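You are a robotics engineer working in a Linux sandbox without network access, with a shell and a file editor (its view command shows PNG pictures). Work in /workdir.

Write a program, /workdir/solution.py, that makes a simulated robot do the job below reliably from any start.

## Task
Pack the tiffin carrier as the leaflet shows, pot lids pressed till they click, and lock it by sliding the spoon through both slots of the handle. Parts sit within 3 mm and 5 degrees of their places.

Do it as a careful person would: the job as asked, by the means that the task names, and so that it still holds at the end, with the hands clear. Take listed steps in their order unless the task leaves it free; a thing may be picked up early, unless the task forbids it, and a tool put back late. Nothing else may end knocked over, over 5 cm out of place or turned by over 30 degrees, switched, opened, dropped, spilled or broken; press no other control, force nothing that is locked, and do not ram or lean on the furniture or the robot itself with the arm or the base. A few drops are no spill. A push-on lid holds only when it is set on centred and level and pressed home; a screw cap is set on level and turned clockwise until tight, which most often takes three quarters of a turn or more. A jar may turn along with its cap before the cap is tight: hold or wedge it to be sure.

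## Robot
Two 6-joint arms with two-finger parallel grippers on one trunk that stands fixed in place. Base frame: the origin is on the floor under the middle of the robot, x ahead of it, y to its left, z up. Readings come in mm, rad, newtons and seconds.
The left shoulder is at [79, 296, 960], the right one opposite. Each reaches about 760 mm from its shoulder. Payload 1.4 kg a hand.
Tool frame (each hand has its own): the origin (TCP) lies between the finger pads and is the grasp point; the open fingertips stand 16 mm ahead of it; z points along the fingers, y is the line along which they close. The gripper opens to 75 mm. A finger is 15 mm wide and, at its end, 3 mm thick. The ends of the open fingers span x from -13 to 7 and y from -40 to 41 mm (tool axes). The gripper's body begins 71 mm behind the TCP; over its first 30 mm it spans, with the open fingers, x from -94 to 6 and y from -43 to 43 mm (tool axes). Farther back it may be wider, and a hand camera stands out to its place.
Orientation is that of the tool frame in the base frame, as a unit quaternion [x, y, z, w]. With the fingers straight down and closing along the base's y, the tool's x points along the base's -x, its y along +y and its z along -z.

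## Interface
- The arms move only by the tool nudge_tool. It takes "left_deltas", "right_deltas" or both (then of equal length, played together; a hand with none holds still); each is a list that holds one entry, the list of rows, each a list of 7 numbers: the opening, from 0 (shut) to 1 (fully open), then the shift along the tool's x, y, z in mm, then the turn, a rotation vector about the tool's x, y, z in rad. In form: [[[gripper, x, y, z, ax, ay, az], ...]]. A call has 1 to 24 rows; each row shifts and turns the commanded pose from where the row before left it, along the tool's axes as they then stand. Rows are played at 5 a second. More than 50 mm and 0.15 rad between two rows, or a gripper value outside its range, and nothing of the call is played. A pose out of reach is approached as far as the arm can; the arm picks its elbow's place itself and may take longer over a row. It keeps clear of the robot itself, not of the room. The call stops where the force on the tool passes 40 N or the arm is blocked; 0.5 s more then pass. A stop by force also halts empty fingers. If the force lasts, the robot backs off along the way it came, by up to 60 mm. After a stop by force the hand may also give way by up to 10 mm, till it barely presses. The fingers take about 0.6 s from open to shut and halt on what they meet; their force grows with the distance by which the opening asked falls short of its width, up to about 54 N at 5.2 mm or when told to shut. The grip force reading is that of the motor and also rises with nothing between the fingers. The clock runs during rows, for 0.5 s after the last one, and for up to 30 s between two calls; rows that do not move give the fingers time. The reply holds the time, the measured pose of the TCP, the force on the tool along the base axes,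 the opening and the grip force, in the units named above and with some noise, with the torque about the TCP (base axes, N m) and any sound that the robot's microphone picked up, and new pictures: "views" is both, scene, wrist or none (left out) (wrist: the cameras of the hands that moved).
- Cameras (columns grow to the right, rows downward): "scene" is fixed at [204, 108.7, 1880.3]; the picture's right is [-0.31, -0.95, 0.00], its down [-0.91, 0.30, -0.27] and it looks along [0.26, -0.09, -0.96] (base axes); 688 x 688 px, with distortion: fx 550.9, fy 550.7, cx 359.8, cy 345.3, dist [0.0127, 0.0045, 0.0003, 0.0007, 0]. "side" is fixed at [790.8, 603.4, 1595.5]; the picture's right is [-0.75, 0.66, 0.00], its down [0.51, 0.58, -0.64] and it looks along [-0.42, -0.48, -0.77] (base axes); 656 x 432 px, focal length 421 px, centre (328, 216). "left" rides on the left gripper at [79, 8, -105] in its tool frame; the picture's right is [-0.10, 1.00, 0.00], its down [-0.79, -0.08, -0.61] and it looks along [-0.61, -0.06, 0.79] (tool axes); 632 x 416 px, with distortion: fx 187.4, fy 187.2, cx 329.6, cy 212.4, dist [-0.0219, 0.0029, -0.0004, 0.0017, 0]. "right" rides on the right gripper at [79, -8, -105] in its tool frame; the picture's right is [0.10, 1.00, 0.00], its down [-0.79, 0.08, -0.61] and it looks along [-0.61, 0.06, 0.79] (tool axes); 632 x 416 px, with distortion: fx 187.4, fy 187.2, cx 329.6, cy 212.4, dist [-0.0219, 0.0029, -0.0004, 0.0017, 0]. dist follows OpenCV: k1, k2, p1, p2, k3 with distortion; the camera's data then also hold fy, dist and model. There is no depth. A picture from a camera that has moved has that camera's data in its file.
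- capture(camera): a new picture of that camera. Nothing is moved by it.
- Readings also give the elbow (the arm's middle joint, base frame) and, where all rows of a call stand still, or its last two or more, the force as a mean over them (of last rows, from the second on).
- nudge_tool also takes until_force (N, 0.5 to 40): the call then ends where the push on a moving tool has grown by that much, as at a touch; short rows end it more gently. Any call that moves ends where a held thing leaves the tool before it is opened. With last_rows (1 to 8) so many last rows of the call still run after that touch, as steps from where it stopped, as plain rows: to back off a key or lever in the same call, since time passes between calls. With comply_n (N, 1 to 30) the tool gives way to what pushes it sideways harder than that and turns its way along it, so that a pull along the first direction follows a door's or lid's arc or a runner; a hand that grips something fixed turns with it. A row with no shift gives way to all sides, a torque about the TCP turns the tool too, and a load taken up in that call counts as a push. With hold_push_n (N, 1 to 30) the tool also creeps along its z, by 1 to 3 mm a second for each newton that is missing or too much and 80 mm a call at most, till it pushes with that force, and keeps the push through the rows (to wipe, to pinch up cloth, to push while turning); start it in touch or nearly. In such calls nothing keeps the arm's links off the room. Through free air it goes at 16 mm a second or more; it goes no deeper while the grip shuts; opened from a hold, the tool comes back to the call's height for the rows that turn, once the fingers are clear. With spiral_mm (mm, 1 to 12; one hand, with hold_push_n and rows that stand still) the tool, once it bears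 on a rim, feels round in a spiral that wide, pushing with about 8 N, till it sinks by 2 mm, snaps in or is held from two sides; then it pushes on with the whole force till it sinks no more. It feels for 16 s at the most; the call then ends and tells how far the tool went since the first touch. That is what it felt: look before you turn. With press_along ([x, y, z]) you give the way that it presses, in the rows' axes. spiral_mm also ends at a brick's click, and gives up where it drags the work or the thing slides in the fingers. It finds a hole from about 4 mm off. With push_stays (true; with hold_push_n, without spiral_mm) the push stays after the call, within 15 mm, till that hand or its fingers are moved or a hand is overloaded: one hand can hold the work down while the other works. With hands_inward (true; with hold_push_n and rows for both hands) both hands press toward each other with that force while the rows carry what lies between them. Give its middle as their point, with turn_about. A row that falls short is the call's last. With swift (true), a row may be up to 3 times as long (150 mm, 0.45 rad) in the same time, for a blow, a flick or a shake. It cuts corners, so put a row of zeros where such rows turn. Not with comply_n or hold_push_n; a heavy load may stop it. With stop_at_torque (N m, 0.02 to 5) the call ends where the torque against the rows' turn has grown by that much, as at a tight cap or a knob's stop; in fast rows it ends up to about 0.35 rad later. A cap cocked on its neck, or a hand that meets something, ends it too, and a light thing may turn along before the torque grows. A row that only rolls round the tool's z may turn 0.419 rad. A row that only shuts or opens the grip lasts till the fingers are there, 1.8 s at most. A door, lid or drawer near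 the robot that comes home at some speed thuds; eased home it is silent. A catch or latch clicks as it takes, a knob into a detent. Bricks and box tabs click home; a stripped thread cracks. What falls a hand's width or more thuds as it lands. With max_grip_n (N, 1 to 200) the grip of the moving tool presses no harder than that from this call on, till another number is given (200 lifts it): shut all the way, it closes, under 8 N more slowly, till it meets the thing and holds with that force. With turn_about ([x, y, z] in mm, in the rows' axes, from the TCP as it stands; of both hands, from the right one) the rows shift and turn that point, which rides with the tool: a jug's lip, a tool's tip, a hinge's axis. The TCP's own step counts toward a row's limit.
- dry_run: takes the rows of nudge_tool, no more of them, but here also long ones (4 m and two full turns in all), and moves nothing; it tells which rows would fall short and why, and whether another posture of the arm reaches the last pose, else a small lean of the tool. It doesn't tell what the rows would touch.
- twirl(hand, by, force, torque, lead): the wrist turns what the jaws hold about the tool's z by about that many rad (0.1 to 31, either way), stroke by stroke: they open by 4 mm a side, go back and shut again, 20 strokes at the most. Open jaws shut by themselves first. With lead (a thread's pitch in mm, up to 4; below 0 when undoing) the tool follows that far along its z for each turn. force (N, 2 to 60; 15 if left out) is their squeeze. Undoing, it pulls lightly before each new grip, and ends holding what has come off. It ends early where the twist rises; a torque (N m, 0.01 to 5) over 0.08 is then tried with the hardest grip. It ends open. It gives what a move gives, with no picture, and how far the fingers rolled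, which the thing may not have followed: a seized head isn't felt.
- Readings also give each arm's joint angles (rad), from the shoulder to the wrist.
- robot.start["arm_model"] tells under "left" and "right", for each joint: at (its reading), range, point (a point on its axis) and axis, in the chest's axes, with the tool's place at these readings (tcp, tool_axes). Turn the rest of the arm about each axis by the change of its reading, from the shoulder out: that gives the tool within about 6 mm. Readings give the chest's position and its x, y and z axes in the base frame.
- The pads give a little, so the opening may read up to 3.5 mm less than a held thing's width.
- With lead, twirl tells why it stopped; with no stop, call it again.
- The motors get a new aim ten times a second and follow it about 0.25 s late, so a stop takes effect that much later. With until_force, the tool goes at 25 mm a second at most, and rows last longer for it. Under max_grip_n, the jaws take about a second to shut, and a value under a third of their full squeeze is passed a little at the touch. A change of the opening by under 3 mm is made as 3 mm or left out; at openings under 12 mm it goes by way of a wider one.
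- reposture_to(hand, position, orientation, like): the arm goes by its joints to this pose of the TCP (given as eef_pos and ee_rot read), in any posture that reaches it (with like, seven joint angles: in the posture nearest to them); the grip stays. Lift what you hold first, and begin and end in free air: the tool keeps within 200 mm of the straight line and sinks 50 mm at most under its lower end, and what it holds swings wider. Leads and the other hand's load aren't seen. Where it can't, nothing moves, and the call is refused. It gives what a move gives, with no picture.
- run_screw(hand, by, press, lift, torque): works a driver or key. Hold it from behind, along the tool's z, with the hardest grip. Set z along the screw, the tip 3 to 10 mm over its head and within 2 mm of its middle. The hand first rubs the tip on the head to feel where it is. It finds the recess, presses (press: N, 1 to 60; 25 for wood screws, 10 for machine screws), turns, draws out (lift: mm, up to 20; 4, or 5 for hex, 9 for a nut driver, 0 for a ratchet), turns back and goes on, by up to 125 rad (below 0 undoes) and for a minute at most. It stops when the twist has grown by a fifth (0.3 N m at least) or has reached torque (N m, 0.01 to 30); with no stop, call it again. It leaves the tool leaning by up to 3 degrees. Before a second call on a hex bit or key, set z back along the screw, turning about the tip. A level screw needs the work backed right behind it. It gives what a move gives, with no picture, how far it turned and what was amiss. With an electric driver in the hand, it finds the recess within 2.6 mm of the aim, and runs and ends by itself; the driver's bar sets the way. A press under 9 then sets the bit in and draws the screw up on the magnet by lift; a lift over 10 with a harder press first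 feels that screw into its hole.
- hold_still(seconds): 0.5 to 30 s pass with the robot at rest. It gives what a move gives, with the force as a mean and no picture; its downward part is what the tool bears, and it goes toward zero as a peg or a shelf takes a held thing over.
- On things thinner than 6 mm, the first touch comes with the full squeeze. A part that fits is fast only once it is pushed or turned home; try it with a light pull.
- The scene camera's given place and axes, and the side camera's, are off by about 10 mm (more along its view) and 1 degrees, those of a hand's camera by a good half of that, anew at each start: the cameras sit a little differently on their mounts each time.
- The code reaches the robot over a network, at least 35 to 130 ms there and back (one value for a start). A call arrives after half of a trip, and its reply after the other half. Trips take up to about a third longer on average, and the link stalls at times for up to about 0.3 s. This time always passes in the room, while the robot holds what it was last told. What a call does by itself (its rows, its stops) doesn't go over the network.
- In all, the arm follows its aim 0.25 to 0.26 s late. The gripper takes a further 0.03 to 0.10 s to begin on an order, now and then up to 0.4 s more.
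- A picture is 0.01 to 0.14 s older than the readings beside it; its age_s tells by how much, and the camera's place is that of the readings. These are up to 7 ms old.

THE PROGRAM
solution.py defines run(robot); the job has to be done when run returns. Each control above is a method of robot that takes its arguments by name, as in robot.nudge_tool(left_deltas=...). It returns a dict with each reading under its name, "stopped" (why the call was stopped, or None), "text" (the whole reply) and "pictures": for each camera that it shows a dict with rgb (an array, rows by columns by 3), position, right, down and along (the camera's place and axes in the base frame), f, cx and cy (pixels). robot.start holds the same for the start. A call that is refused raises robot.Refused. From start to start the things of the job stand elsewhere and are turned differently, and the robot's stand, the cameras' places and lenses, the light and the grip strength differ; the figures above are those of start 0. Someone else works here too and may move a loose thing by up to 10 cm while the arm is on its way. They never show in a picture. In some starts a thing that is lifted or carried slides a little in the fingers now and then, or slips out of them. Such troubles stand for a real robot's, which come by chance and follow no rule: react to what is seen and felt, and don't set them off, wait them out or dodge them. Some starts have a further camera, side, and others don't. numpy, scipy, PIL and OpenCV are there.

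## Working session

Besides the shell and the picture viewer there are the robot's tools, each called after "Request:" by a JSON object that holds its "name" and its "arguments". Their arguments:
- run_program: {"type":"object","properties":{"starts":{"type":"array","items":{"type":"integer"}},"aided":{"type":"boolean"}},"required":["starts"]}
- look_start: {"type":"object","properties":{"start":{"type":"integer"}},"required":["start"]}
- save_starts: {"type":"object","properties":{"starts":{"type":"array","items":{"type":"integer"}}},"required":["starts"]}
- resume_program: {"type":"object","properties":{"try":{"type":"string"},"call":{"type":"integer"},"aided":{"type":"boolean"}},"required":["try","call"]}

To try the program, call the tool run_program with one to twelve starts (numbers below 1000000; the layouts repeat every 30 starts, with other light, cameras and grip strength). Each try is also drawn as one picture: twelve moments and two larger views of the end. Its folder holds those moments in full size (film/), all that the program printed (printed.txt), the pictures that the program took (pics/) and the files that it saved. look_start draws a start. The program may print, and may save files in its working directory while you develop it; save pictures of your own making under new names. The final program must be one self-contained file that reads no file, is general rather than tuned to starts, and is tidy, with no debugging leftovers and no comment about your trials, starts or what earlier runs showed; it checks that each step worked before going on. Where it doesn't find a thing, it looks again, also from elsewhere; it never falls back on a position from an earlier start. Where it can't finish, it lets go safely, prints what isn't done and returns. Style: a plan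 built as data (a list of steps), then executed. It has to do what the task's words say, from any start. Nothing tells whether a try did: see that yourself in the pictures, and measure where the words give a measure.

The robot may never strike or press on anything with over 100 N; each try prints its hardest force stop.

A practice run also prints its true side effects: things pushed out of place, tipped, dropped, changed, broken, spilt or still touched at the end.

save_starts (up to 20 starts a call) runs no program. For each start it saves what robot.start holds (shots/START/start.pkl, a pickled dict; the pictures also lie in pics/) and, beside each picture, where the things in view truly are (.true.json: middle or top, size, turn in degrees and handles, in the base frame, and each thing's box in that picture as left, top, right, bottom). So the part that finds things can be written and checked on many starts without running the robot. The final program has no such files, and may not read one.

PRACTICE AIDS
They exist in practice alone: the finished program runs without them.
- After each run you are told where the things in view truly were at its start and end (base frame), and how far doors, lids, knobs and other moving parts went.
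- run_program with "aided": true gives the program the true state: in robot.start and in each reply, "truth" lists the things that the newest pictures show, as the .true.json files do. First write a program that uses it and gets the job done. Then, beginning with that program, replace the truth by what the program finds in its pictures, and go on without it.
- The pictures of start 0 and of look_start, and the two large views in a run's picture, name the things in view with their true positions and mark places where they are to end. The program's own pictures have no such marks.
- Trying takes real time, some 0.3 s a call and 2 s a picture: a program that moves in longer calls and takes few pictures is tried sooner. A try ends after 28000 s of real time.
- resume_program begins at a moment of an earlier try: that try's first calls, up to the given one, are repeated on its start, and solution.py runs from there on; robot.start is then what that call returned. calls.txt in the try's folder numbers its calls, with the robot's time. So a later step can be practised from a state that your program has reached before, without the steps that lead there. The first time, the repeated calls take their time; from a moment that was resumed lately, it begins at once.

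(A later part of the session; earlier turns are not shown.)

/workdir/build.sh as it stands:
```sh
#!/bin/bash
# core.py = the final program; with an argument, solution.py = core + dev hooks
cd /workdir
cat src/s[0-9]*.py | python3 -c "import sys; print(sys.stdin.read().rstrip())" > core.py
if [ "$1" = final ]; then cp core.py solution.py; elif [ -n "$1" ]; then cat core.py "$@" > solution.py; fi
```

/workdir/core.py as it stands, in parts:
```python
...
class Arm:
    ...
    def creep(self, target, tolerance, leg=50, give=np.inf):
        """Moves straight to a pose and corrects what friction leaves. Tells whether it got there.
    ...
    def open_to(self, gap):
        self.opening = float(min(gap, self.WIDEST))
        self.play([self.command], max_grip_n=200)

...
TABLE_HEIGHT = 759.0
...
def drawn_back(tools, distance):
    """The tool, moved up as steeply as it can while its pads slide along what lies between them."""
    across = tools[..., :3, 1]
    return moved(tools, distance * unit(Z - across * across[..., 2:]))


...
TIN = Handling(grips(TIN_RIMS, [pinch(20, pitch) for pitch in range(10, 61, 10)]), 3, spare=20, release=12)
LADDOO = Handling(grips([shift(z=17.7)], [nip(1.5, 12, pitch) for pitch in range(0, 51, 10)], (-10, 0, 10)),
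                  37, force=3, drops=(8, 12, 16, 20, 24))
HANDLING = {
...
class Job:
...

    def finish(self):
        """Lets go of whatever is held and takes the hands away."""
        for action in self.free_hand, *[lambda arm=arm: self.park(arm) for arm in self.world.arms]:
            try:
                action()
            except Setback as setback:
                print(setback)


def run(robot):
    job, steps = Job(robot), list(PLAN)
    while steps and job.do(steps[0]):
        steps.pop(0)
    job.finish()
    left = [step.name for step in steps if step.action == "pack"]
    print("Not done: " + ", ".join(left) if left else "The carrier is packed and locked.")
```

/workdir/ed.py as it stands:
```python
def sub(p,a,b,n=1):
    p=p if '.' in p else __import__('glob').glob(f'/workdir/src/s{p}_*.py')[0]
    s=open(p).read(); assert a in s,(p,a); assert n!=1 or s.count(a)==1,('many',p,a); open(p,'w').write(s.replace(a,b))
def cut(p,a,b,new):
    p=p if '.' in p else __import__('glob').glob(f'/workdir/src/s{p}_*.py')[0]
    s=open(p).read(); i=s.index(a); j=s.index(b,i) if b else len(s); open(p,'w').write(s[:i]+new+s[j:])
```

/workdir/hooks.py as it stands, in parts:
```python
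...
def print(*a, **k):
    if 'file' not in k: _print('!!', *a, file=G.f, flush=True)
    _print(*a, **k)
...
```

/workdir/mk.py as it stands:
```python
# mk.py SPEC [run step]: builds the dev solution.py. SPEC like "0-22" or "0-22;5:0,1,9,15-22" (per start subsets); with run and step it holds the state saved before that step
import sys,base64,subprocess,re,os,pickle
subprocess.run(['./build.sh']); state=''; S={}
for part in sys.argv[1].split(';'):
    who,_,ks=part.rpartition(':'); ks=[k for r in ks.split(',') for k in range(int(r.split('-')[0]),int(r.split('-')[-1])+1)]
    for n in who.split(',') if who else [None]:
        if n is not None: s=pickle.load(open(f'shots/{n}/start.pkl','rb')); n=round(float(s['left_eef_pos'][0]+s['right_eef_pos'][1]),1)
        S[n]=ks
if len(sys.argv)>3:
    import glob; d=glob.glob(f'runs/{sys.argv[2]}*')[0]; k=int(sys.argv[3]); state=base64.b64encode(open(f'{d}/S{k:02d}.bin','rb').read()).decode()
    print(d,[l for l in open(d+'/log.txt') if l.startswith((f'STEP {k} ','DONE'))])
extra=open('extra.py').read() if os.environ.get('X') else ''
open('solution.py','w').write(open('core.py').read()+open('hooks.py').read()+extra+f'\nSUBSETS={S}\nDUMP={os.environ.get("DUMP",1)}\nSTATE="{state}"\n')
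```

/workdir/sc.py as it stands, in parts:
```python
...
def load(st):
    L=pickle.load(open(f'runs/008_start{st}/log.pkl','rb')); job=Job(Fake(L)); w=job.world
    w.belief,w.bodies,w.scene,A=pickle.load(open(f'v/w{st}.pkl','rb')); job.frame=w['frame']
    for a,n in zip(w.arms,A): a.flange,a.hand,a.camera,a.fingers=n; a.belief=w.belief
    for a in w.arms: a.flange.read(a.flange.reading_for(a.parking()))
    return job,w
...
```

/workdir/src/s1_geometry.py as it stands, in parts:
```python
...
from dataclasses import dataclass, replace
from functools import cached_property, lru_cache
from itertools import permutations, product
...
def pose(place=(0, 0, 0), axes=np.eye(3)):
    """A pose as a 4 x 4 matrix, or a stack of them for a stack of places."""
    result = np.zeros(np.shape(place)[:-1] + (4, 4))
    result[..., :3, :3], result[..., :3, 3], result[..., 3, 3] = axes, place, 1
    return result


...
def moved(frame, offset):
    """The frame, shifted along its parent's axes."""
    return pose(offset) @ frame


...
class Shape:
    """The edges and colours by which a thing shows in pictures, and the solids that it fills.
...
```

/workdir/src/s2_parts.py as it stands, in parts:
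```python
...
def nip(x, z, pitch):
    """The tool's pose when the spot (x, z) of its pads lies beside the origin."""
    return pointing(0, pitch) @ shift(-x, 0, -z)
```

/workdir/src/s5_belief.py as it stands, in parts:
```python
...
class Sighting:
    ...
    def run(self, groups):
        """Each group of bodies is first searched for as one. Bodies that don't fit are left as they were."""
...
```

```bash
cd /workdir && cat > e.py <<'E'
from ed import *
sub('9','''[nip(1.5, 12, pitch) for pitch in range(0, 51, 10)],
                           range(-30, 31, 10)), 21, force=3, drops''','''[nip(2.5, 13, pitch) for pitch in range(0, 51, 10)],
                           range(-30, 31, 10)), 21, force=3, spare=11, drops''')
cut('9','    def finish(self):','def run(robot)','''    def set_down(self):
        """Lowers what a hand could not put back till it rests on something, and lets go of it."""
        for arm in self.world.arms:
            if arm.load:
                arm.creep(moved(arm.pose, (TABLE_HEIGHT - arm.load.pose[2, 3]) * Z), 2, leg=15, give=self.GIVE)
                arm.load = None
                arm.open_to(arm.gap + 12)
                arm.creep(drawn_back(arm.pose, 30), 6)

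    def finish(self):
        """Lets go of whatever is held and takes the hands away."""
        for action in self.free_hand, self.set_down, *[partial(self.park, arm) for arm in self.world.arms]:
            try:
                action()
            except Setback as setback:
                print(setback)


''')
sub('1','cached_property, lru_cache','cached_property, lru_cache, partial')
E
PYTHONPATH=. python3 e.py && python3 mk.py "0-22"
```

```text
(no output)
```

Request:
{"name": "run_program", "arguments": {"starts": [30,31,32,33,34,35,37,39,43,52], "aided": true}}

```text
start 30: the simulator could not run this start; take another

start 31: the program ran to its end; ended at 970 s after 604 calls; force stops 0; side effects: tc roll0 broken; picture: runs/026_start31/film.png
truly, at the start (base frame, mm): red tin middle [470.0, 295.0, 787.0], turned -90.0 degrees; chutney pot middle [420.0, -215.0, 776.0], turned 0.0 degrees; chutney pot middle [420.0, -285.0, 776.0], turned -90.0 degrees; chutney pot middle [420.0, -355.0, 776.0], turned -90.0 degrees; pitha roll middle [393.0, -440.0, 769.0], turned -90.0 degrees; cross divider middle [600.0, -240.0, 777.0], turned 0.0 degrees; orange laddoo middle [570.0, -367.0, 777.0], turned 0.0 degrees; white coconut laddoo middle [570.0, -437.0, 777.0], turned 0.0 degrees; green tin middle [630.0, 295.0, 787.0], turned -90.0 degrees; orange laddoo middle [640.0, -367.0, 777.0], turned 0.0 degrees; pitha roll middle [445.0, -440.0, 769.0], turned -90.0 degrees; pitha roll middle [497.0, -440.0, 769.0], turned -90.0 degrees; white coconut laddoo middle [640.0, -437.0, 777.0], turned 0.0 degrees; carrier lid middle [600.0, 137.0, 771.0], turned -1.0 degrees; carrier handle middle [460.0, -50.0, 798.0], turned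 -90.0 degrees; locking spoon middle [375.0, -72.0, 775.0], turned -90.0 degrees
truly, at the end (base frame, mm): red tin middle [560.0, -45.0, 791.0], turned -111.0 degrees; chutney pot middle [534.0, -67.0, 784.0], turned -18.0 degrees; chutney pot middle [591.0, -58.0, 784.0], turned -51.0 degrees; chutney pot middle [555.0, -13.0, 784.0], turned 0.0 degrees; pitha roll middle [394.0, -440.0, 769.0], turned -90.0 degrees; cross divider middle [560.0, -45.0, 835.0], turned -110.0 degrees; orange laddoo middle [572.0, -12.0, 835.0], turned 70.0 degrees; white coconut laddoo middle [594.0, -60.0, 835.0], turned 9.0 degrees; green tin middle [560.0, -45.0, 841.0], turned -111.0 degrees; orange laddoo middle [548.0, -79.0, 835.0], turned -32.0 degrees; pitha roll middle [559.0, -47.0, 877.0], turned 69.0 degrees; pitha roll middle [527.0, -37.0, 877.0], turned 67.0 degrees; white coconut laddoo middle [527.0, -34.0, 835.0], turned -11.0 degrees; carrier lid middle [559.0, -47.0, 924.0], turned -22.0 degrees; carrier handle middle [558.0, -46.0, 968.0], turned -111.0 degrees; locking spoon middle [551.0, -61.0, 938.0], turned -111.0 degrees
divider: the divider does not go in
roll: the right arm was stopped: stopped in row 2 (right hand): the held thing left the tool; the commanded pose is now the measured one
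roll: the right arm was stopped: stopped in row 2 (right hand): the held thing left the tool; the commanded pose is now the measured one
roll: the roll is not where it was
roll: the right arm was stopped: stopped in row 2 (right hand): the held thing left the tool; the commanded pose is now the measured one
roll: the roll is not where it was
roll: the roll is not where it was
roll: the roll is not where it was
roll: the roll is not where it was
FAILED 19 roll
DONE call 604

start 32: the program ran to its end; ended at 0 s after 0 calls; force stops 0; side effects: none; picture: runs/026_start32/film.png
truly, at the start (base frame, mm): red tin middle [370.0, 295.0, 787.0], turned -90.0 degrees; chutney pot middle [320.0, -215.0, 776.0], turned 0.0 degrees; chutney pot middle [320.0, -285.0, 776.0], turned -90.0 degrees; chutney pot middle [320.0, -355.0, 776.0], turned -90.0 degrees; pitha roll middle [293.0, -440.0, 769.0], turned -90.0 degrees; cross divider middle [500.0, -240.0, 777.0], turned 0.0 degrees; orange laddoo middle [470.0, -367.0, 777.0], turned 0.0 degrees; white coconut laddoo middle [470.0, -437.0, 777.0], turned 0.0 degrees; green tin middle [530.0, 295.0, 787.0], turned -90.0 degrees; orange laddoo middle [540.0, -367.0, 777.0], turned 0.0 degrees; pitha roll middle [345.0, -440.0, 769.0], turned -90.0 degrees; pitha roll middle [397.0, -440.0, 769.0], turned -90.0 degrees; white coconut laddoo middle [540.0, -437.0, 777.0], turned 0.0 degrees; carrier lid middle [514.0, 147.0, 771.0], turned 2.0 degrees; carrier handle middle [360.0, -50.0, 798.0], turned -90.0 degrees; locking spoon middle [275.0, -72.0, 775.0], turned -90.0 degrees
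truly, at the end (base frame, mm): red tin middle [370.0, 295.0, 787.0], turned -90.0 degrees; chutney pot middle [320.0, -215.0, 776.0], turned 0.0 degrees; chutney pot middle [320.0, -285.0, 776.0], turned -90.0 degrees; chutney pot middle [320.0, -355.0, 776.0], turned -90.0 degrees; pitha roll middle [293.0, -440.0, 769.0], turned -90.0 degrees; cross divider middle [500.0, -240.0, 777.0], turned 0.0 degrees; orange laddoo middle [470.0, -367.0, 777.0], turned 0.0 degrees; white coconut laddoo middle [470.0, -437.0, 777.0], turned 0.0 degrees; green tin middle [530.0, 295.0, 787.0], turned -90.0 degrees; orange laddoo middle [540.0, -367.0, 777.0], turned 0.0 degrees; pitha roll middle [345.0, -440.0, 769.0], turned -90.0 degrees; pitha roll middle [397.0, -440.0, 769.0], turned -90.0 degrees; white coconut laddoo middle [540.0, -437.0, 777.0], turned 0.0 degrees; carrier lid middle [514.0, 147.0, 771.0], turned 2.0 degrees; carrier handle middle [360.0, -50.0, 798.0], turned -90.0 degrees; locking spoon middle [275.0, -72.0, 775.0], turned -90.0 degrees
frame: the left arm finds no clear way
frame: the left arm finds no clear way
frame: the left arm finds no clear way
frame: the left arm finds no clear way
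AttributeError: 'NoneType' object has no attribute 'get'

start 33: the program ran to its end; ended at 1191 s after 772 calls; force stops 1, the hardest at 40 N; side effects: tc board is still touched; picture: runs/026_start33/film.png
truly, at the start (base frame, mm): red tin middle [470.0, 395.0, 787.0], turned -90.0 degrees; chutney pot middle [420.0, -115.0, 776.0], turned 0.0 degrees; chutney pot middle [420.0, -185.0, 776.0], turned -90.0 degrees; chutney pot middle [420.0, -255.0, 776.0], turned -90.0 degrees; pitha roll middle [393.0, -340.0, 769.0], turned -90.0 degrees; cross divider middle [600.0, -140.0, 777.0], turned 0.0 degrees; orange laddoo middle [570.0, -267.0, 777.0], turned 0.0 degrees; white coconut laddoo middle [570.0, -337.0, 777.0], turned 0.0 degrees; green tin middle [630.0, 397.0, 787.0], turned -90.0 degrees; orange laddoo middle [640.0, -267.0, 777.0], turned 0.0 degrees; pitha roll middle [445.0, -340.0, 769.0], turned -90.0 degrees; pitha roll middle [497.0, -340.0, 769.0], turned -90.0 degrees; white coconut laddoo middle [640.0, -337.0, 777.0], turned 0.0 degrees; carrier lid middle [593.0, 262.0, 791.0], turned -11.0 degrees; carrier handle middle [460.0, 50.0, 798.0], turned -90.0 degrees; locking spoon middle [375.0, 28.0, 775.0], turned -90.0 degrees
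truly, at the end (base frame, mm): red tin middle [571.0, 32.0, 791.0], turned -89.0 degrees; chutney pot middle [556.0, 2.0, 784.0], turned -8.0 degrees; chutney pot middle [555.0, 60.0, 784.0], turned -72.0 degrees; chutney pot middle [605.0, 32.0, 784.0], turned -32.0 degrees; pitha roll middle [576.0, 36.0, 879.0], turned -90.0 degrees; cross divider middle [571.0, 32.0, 836.0], turned 0.0 degrees; orange laddoo middle [571.0, 67.0, 835.0], turned 71.0 degrees; white coconut laddoo middle [608.0, 32.0, 835.0], turned 41.0 degrees; green tin middle [571.0, 31.0, 842.0], turned -90.0 degrees; orange laddoo middle [574.0, -4.0, 836.0], turned -8.0 degrees; pitha roll middle [446.0, -340.0, 769.0], turned -91.0 degrees; pitha roll middle [537.0, 33.0, 878.0], turned -92.0 degrees; white coconut laddoo middle [539.0, 33.0, 836.0], turned 1.0 degrees; carrier lid middle [583.0, 233.0, 771.0], turned -11.0 degrees; carrier handle middle [457.0, 390.0, 798.0], turned -92.0 degrees; locking spoon middle [375.0, 28.0, 775.0], turned -90.0 degrees
pot lid: the pot lid does not go in
roll: the roll does not go in
roll: the right arm was stopped: stopped in row 3 (right hand): the held thing left the tool; the commanded pose is now the measured one
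roll: the right arm was stopped: stopped in row 3 (right hand): the held thing left the tool; the commanded pose is now the measured one
roll: the right arm was stopped: stopped in row 2 (right hand): the held thing left the tool; the commanded pose is now the measured one
FAILED 17 roll
roll: the right arm was stopped: stopped in row 1 (right hand): the held thing left the tool; the commanded pose is now the measured one
roll: the fingers came down on the roll
roll: the fingers came down on the roll
roll: the right arm was stopped: stopped in row 2 (right hand): the force on the tool passed its limit at 40 N (the readings are from after the stop); the commanded pose is now the measured one
<run_path>.Abort: too many calls

start 34: the program ran to its end; ended at 652 s after 356 calls; force stops 0; side effects: tc frame was pushed out of place; picture: runs/026_start34/film.png
truly, at the start (base frame, mm): red tin middle [420.0, 245.0, 787.0], turned -90.0 degrees; chutney pot middle [370.0, -265.0, 776.0], turned 0.0 degrees; chutney pot middle [370.0, -335.0, 776.0], turned -90.0 degrees; chutney pot middle [370.0, -405.0, 776.0], turned -90.0 degrees; pitha roll middle [343.0, -490.0, 769.0], turned -90.0 degrees; cross divider middle [550.0, -290.0, 777.0], turned 0.0 degrees; orange laddoo middle [520.0, -417.0, 777.0], turned 0.0 degrees; white coconut laddoo middle [520.0, -487.0, 777.0], turned 0.0 degrees; green tin middle [580.0, 245.0, 787.0], turned -90.0 degrees; orange laddoo middle [590.0, -417.0, 777.0], turned 0.0 degrees; pitha roll middle [395.0, -490.0, 769.0], turned -90.0 degrees; pitha roll middle [447.0, -490.0, 769.0], turned -90.0 degrees; white coconut laddoo middle [590.0, -487.0, 777.0], turned 0.0 degrees; carrier lid middle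 [545.0, 75.0, 771.0], turned 0.0 degrees; carrier handle middle [410.0, -100.0, 798.0], turned -90.0 degrees; locking spoon middle [325.0, -122.0, 775.0], turned -90.0 degrees
truly, at the end (base frame, mm): red tin middle [404.0, -306.0, 791.0], turned -175.0 degrees; chutney pot middle [374.0, -292.0, 784.0], turned -62.0 degrees; chutney pot middle [432.0, -286.0, 784.0], turned -79.0 degrees; chutney pot middle [406.0, -340.0, 784.0], turned -105.0 degrees; pitha roll middle [343.0, -490.0, 769.0], turned -90.0 degrees; cross divider middle [555.0, -298.0, 777.0], turned 4.0 degrees; orange laddoo middle [520.0, -417.0, 777.0], turned 0.0 degrees; white coconut laddoo middle [520.0, -487.0, 777.0], turned 0.0 degrees; green tin middle [580.0, 245.0, 787.0], turned -90.0 degrees; orange laddoo middle [590.0, -417.0, 777.0], turned 0.0 degrees; pitha roll middle [395.0, -490.0, 769.0], turned -90.0 degrees; pitha roll middle [447.0, -490.0, 769.0], turned -90.0 degrees; white coconut laddoo middle [590.0, -487.0, 777.0], turned 0.0 degrees; carrier lid middle [548.0, 81.0, 771.0], turned 2.0 degrees; carrier handle middle [396.0, -95.0, 798.0], turned -103.0 degrees; locking spoon middle [342.0, -126.0, 775.0], turned -116.0 degrees
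pot lid: the pot lid does not go in
pot lid: something is in the way of the right hand
pot lid: the frame is not where it was
pot lid: the fingers came down on the pot lid
FAILED 7 pot lid
pot lid: the pot lid is not where it was
pot lid: the pot lid is not where it was
pot lid: the pot lid is out of reach
pot lid: the pot lid is out of reach
FAILED 8 pot lid
green tin: the green tin is out of reach
green tin: the green tin is out of reach
green tin: the green tin is out of reach
green tin: the green tin is out of reach
FAILED 10 green tin
DONE call 356

start 35: the program ran to its end; ended at 1048 s after 663 calls; force stops 0; side effects: tc roll0 broken; picture: runs/026_start35/film.png
truly, at the start (base frame, mm): red tin middle [420.0, 295.0, 787.0], turned -90.0 degrees; chutney pot middle [370.0, -215.0, 776.0], turned 0.0 degrees; chutney pot middle [370.0, -285.0, 776.0], turned -90.0 degrees; chutney pot middle [370.0, -355.0, 776.0], turned -90.0 degrees; pitha roll middle [343.0, -440.0, 769.0], turned -90.0 degrees; cross divider middle [550.0, -240.0, 777.0], turned 0.0 degrees; orange laddoo middle [520.0, -367.0, 777.0], turned 0.0 degrees; white coconut laddoo middle [520.0, -437.0, 777.0], turned 0.0 degrees; green tin middle [580.0, 295.0, 787.0], turned -90.0 degrees; orange laddoo middle [590.0, -367.0, 777.0], turned 0.0 degrees; pitha roll middle [395.0, -440.0, 769.0], turned -90.0 degrees; pitha roll middle [447.0, -440.0, 769.0], turned -90.0 degrees; white coconut laddoo middle [590.0, -437.0, 777.0], turned 0.0 degrees; carrier lid middle [556.0, 127.0, 771.0], turned 3.0 degrees; carrier handle middle [410.0, -50.0, 798.0], turned -90.0 degrees; locking spoon middle [325.0, -72.0, 775.0], turned -90.0 degrees
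truly, at the end (base frame, mm): red tin middle [502.0, -43.0, 791.0], turned -100.0 degrees; chutney pot middle [536.0, -49.0, 784.0], turned -79.0 degrees; chutney pot middle [480.0, -70.0, 784.0], turned 2.0 degrees; chutney pot middle [491.0, -12.0, 784.0], turned 34.0 degrees; pitha roll middle [354.0, -439.0, 769.0], turned -83.0 degrees; cross divider middle [503.0, -42.0, 836.0], turned -11.0 degrees; orange laddoo middle [508.0, -8.0, 836.0], turned 81.0 degrees; white coconut laddoo middle [536.0, -49.0, 836.0], turned 1.0 degrees; green tin middle [503.0, -42.0, 842.0], turned -100.0 degrees; orange laddoo middle [496.0, -77.0, 835.0], turned 9.0 degrees; pitha roll middle [395.0, -440.0, 769.0], turned -90.0 degrees; pitha roll middle [466.0, -39.0, 878.0], turned 82.0 degrees; white coconut laddoo middle [466.0, -36.0, 835.0], turned 1.0 degrees; carrier lid middle [500.0, -44.0, 925.0], turned -16.0 degrees; carrier handle middle [500.0, -41.0, 968.0], turned -100.0 degrees; locking spoon middle [498.0, -59.0, 938.0], turned -99.0 degrees
yellow tin: the yellow tin is 4.2 mm and 0.8 degrees off its place
roll: the right arm was stopped: stopped in row 2 (right hand): the held thing left the tool; the commanded pose is now the measured one
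roll: the right arm was stopped: stopped in row 2 (right hand): the held thing left the tool; the commanded pose is now the measured one
roll: the fingers missed the roll
roll: the fingers missed the roll
roll: the fingers missed the roll
FAILED 18 roll
roll: the fingers missed the roll
roll: the fingers missed the roll
roll: the roll is not where it was
roll: the fingers missed the roll
FAILED 19 roll
DONE call 663

start 37: the program ran to its end; ended at 1027 s after 611 calls; force stops 0; side effects: tc roll0 broken; tc roll1 broken; picture: runs/026_start37/film.png
truly, at the start (base frame, mm): red tin middle [420.0, 395.0, 787.0], turned -90.0 degrees; chutney pot middle [370.0, -115.0, 776.0], turned 0.0 degrees; chutney pot middle [370.0, -185.0, 776.0], turned -90.0 degrees; chutney pot middle [370.0, -255.0, 776.0], turned -90.0 degrees; pitha roll middle [343.0, -340.0, 769.0], turned -90.0 degrees; cross divider middle [550.0, -140.0, 777.0], turned 0.0 degrees; orange laddoo middle [520.0, -267.0, 777.0], turned 0.0 degrees; white coconut laddoo middle [520.0, -337.0, 777.0], turned 0.0 degrees; green tin middle [580.0, 398.0, 787.0], turned -90.0 degrees; orange laddoo middle [590.0, -267.0, 777.0], turned 0.0 degrees; pitha roll middle [395.0, -340.0, 769.0], turned -90.0 degrees; pitha roll middle [447.0, -340.0, 769.0], turned -90.0 degrees; white coconut laddoo middle [590.0, -337.0, 777.0], turned 0.0 degrees; carrier lid middle [551.0, 259.0, 771.0], turned -5.0 degrees; carrier handle middle [410.0, 50.0, 798.0], turned -90.0 degrees; locking spoon middle [325.0, 28.0, 775.0], turned -90.0 degrees
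truly, at the end (base frame, mm): red tin middle [501.0, 54.0, 791.0], turned -102.0 degrees; chutney pot middle [479.0, 29.0, 784.0], turned -21.0 degrees; chutney pot middle [490.0, 85.0, 784.0], turned -95.0 degrees; chutney pot middle [533.0, 47.0, 784.0], turned -131.0 degrees; pitha roll middle [346.0, -339.0, 769.0], turned -88.0 degrees; cross divider middle [501.0, 53.0, 836.0], turned -11.0 degrees; orange laddoo middle [494.0, 20.0, 836.0], turned -21.0 degrees; white coconut laddoo middle [534.0, 48.0, 836.0], turned 19.0 degrees; green tin middle [501.0, 54.0, 842.0], turned -101.0 degrees; orange laddoo middle [507.0, 90.0, 835.0], turned 58.0 degrees; pitha roll middle [397.0, -340.0, 769.0], turned -87.0 degrees; pitha roll middle [465.0, 62.0, 878.0], turned 77.0 degrees; white coconut laddoo middle [468.0, 61.0, 835.0], turned 8.0 degrees; carrier lid middle [499.0, 54.0, 925.0], turned -47.0 degrees; carrier handle middle [499.0, 54.0, 968.0], turned -102.0 degrees; locking spoon middle [497.0, 37.0, 938.0], turned -102.0 degrees
roll: the right arm was stopped: stopped in row 2 (right hand): the held thing left the tool; the commanded pose is now the measured one
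roll: the fingers missed the roll
roll: the right arm was stopped: stopped in row 2 (right hand): the held thing left the tool; the commanded pose is now the measured one
roll: the right arm was stopped: stopped in row 2 (right hand): the held thing left the tool; the commanded pose is now the measured one
roll: the fingers missed the roll
roll: the roll is not where it was
roll: the roll is not where it was
FAILED 18 roll
roll: the roll is not where it was
roll: the fingers missed the roll
roll: the roll is not where it was
roll: the roll is not where it was
FAILED 19 roll
DONE call 611

start 39: the simulator could not run this start; take another

start 43: the program ran to its end; ended at 875 s after 581 calls; force stops 0; side effects: tc roll0 broken; picture: runs/026_start43/film.png
truly, at the start (base frame, mm): red tin middle [470.0, 245.0, 787.0], turned -90.0 degrees; chutney pot middle [420.0, -265.0, 776.0], turned 0.0 degrees; chutney pot middle [420.0, -335.0, 776.0], turned -90.0 degrees; chutney pot middle [420.0, -405.0, 776.0], turned -90.0 degrees; pitha roll middle [393.0, -490.0, 769.0], turned -90.0 degrees; cross divider middle [600.0, -290.0, 777.0], turned 0.0 degrees; orange laddoo middle [570.0, -417.0, 777.0], turned 0.0 degrees; white coconut laddoo middle [570.0, -487.0, 777.0], turned 0.0 degrees; green tin middle [631.0, 247.0, 787.0], turned -90.0 degrees; orange laddoo middle [640.0, -417.0, 777.0], turned 0.0 degrees; pitha roll middle [445.0, -490.0, 769.0], turned -90.0 degrees; pitha roll middle [497.0, -490.0, 769.0], turned -90.0 degrees; white coconut laddoo middle [640.0, -487.0, 777.0], turned 0.0 degrees; carrier lid middle [599.0, 111.0, 791.0], turned 0.0 degrees; carrier handle middle [460.0, -100.0, 798.0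], turned -90.0 degrees; locking spoon middle [375.0, -122.0, 775.0], turned -90.0 degrees
truly, at the end (base frame, mm): red tin middle [555.0, -115.0, 791.0], turned -99.0 degrees; chutney pot middle [534.0, -142.0, 784.0], turned 60.0 degrees; chutney pot middle [589.0, -121.0, 784.0], turned -60.0 degrees; chutney pot middle [544.0, -83.0, 784.0], turned 10.0 degrees; pitha roll middle [387.0, -489.0, 769.0], turned -89.0 degrees; cross divider middle [555.0, -116.0, 837.0], turned -9.0 degrees; orange laddoo middle [561.0, -82.0, 836.0], turned 69.0 degrees; white coconut laddoo middle [590.0, -123.0, 837.0], turned 20.0 degrees; green tin middle [555.0, -117.0, 843.0], turned -99.0 degrees; orange laddoo middle [548.0, -161.0, 840.0], turned -20.0 degrees; pitha roll middle [555.0, -117.0, 879.0], turned 80.0 degrees; pitha roll middle [587.0, -123.0, 880.0], turned 80.0 degrees; white coconut laddoo middle [521.0, -109.0, 837.0], turned 10.0 degrees; carrier lid middle [554.0, -115.0, 927.0], turned -32.0 degrees; carrier handle middle [552.0, -117.0, 968.0], turned -100.0 degrees; locking spoon middle [375.0, -122.0, 775.0], turned -90.0 degrees
yellow tin: the yellow tin is 4.8 mm and 2.5 degrees off its place
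roll: the right arm was stopped: stopped in row 2 (right hand): the held thing left the tool; the commanded pose is now the measured one
roll: the fingers missed the roll
roll: the roll is not where it was
roll: the fingers missed the roll
FAILED 17 roll
spoon: the spoon is out of reach
spoon: the spoon is out of reach
spoon: the spoon is out of reach
spoon: the spoon is out of reach
FAILED 22 spoon
DONE call 581

start 52: the program ran to its end; ended at 908 s after 541 calls; force stops 0; side effects: none; picture: runs/026_start52/film.png
truly, at the start (base frame, mm): red tin middle [370.0, 395.0, 787.0], turned -90.0 degrees; chutney pot middle [320.0, -115.0, 776.0], turned 0.0 degrees; chutney pot middle [320.0, -185.0, 776.0], turned -90.0 degrees; chutney pot middle [320.0, -255.0, 776.0], turned -90.0 degrees; pitha roll middle [293.0, -340.0, 769.0], turned -90.0 degrees; cross divider middle [500.0, -140.0, 777.0], turned 0.0 degrees; orange laddoo middle [470.0, -267.0, 777.0], turned 0.0 degrees; white coconut laddoo middle [470.0, -337.0, 777.0], turned 0.0 degrees; green tin middle [530.0, 395.0, 787.0], turned -90.0 degrees; orange laddoo middle [540.0, -267.0, 777.0], turned 0.0 degrees; pitha roll middle [345.0, -340.0, 769.0], turned -90.0 degrees; pitha roll middle [397.0, -340.0, 769.0], turned -90.0 degrees; white coconut laddoo middle [540.0, -337.0, 777.0], turned 0.0 degrees; carrier lid middle [506.0, 228.0, 771.0], turned -3.0 degrees; carrier handle middle [360.0, 50.0, 798.0], turned -90.0 degrees; locking spoon middle [275.0, 28.0, 775.0], turned -90.0 degrees
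truly, at the end (base frame, mm): red tin middle [486.0, 50.0, 791.0], turned -89.0 degrees; chutney pot middle [470.0, 21.0, 784.0], turned -128.0 degrees; chutney pot middle [470.0, 79.0, 784.0], turned -98.0 degrees; chutney pot middle [520.0, 50.0, 784.0], turned -149.0 degrees; pitha roll middle [521.0, 48.0, 878.0], turned 91.0 degrees; cross divider middle [489.0, 49.0, 836.0], turned 0.0 degrees; orange laddoo middle [487.0, 15.0, 836.0], turned -29.0 degrees; white coconut laddoo middle [521.0, 49.0, 836.0], turned 31.0 degrees; green tin middle [487.0, 49.0, 842.0], turned -90.0 degrees; orange laddoo middle [486.0, 83.0, 835.0], turned 71.0 degrees; pitha roll middle [489.0, 49.0, 878.0], turned 90.0 degrees; pitha roll middle [452.0, 48.0, 878.0], turned 91.0 degrees; white coconut laddoo middle [454.0, 51.0, 835.0], turned 20.0 degrees; carrier lid middle [486.0, 49.0, 926.0], turned 9.0 degrees; carrier handle middle [486.0, 49.0, 968.0], turned -89.0 degrees; locking spoon middle [486.0, 33.0, 938.0], turned -90.0 degrees
pot: the right arm was stopped: stopped in row 4 (right hand): the held thing left the tool; the commanded pose is now the measured one
DONE call 541
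```

```bash
cd /workdir; ls; wc -l src/*.py; cat lg.py; cat tr.py
```

```text
a1.py
a2.py
build.sh
cal.json
cal.pkl
cal.py
calshapes.py
cams.pkl
core.py
crop.py
dev.py
e.py
e1.py
e2.py
e3.py
e4.py
e5.py
e6.py
e7.py
ed.py
explib.py
extra.py
fit0.py
fs.py
fs2.py
fs3.py
g1.pkl
g1.py
geo.py
hooks.py
kin.py
lagstat.py
lg.py
m1.py
m2.py
m3.py
mk.py
mont.py
off.py
ov.py
ov2.py
params.json
pics
reg.pkl
runs
sc.py
sc2.py
sc3.py
sc4.py
shots
sl.py
solution.py
src
src_old1
src_old2
src_old3
start0
t.py
thr.py
tp.py
tr.py
ts.py
tsv.py
tw.py
v
why.py
x_dry.py
x_k.py
  275 src/s1_geometry.py
  221 src/s2_parts.py
  127 src/s3_pictures.py
   88 src/s4_arms.py
  253 src/s5_belief.py
   72 src/s6_search.py
  293 src/s7_world.py
  112 src/s8_planning.py
  454 src/s9_job.py
 1895 total
# lg.py run step_from step_to [filter]: compact log view
import sys,re
run,a,b=sys.argv[1],int(sys.argv[2]),int(sys.argv[3]); lo,hi=(int(x) for x in sys.argv[4].split('-')) if len(sys.argv)>4 else (0,9999)
on=False; c=0; name=''
for l in open(f'runs/{run}/log.txt'):
    l=l.rstrip()
    m=re.match(r'STEP (\d+) (.*) call',l)
    if m: on=a<=int(m.group(1))<=b; name=m.group(2); l=l.split(' real')[0]
    if not on: continue
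    m=re.match(r'\s+c(\d+) ',l)
    if m:
        c=int(m.group(1)); l=re.sub(r' t[\d.]+ r[\d.]+','',l); l=re.sub(r"\{'max_grip_n.*",'',l); l=re.sub(r"\{'the (\w+) (\w+) leant on something, up to (\d+) N': ''",r'LEANT \2 \3',l); l=re.sub(r'/\d+','',l)
    if not lo<=c<=hi and not l.startswith(('STEP','!!',' WAY')): continue
    if l.startswith('   creep') and 'SHORT' not in l: continue
    if l.startswith('  LOOK'):
        p=l.split(' | '); l=re.sub(r' hand\[([^ ]+ [^ ]+ [^ ]+) [^\]]*\]',r' h[\1]',p[0]); 
        for q in p[1:]:
            d=[float(x) for x in q[q.index('d[')+2:-1].split()]
            if q.startswith(name) and (max(map(abs,d))>0.05) or max(map(abs,d))>0.9: l+=' | '+re.sub(r' c-?[\d.]+','',q)
    print(l.strip().replace('-0.0','0').replace('0.0','0'))
# tr.py run name: when a thing truly moved
import sys,glob,pickle,re,numpy as np
d='runs/'+sys.argv[1]; calls={int(l.split()[1]):l.split()[2] for l in open(d+'/log.txt') if l.startswith('  LOOK')}; seen={}
for f in sorted(glob.glob(d+'/L*.pkl')):
    n=int(re.findall(r'L(\d+)',f)[-1]); truth=pickle.load(open(f,'rb'))[2] or ()
    for t in truth:
        if any(k in t['name'] for k in sys.argv[2:]):
            v=np.r_[t['centre'],t['yaw'],t['tilt']]; old=seen.setdefault(t['name'],[])
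            if not any(abs(v-o).max()<3 for o in old): old.append(v); print(n,calls.get(n),t['name'],v)
```

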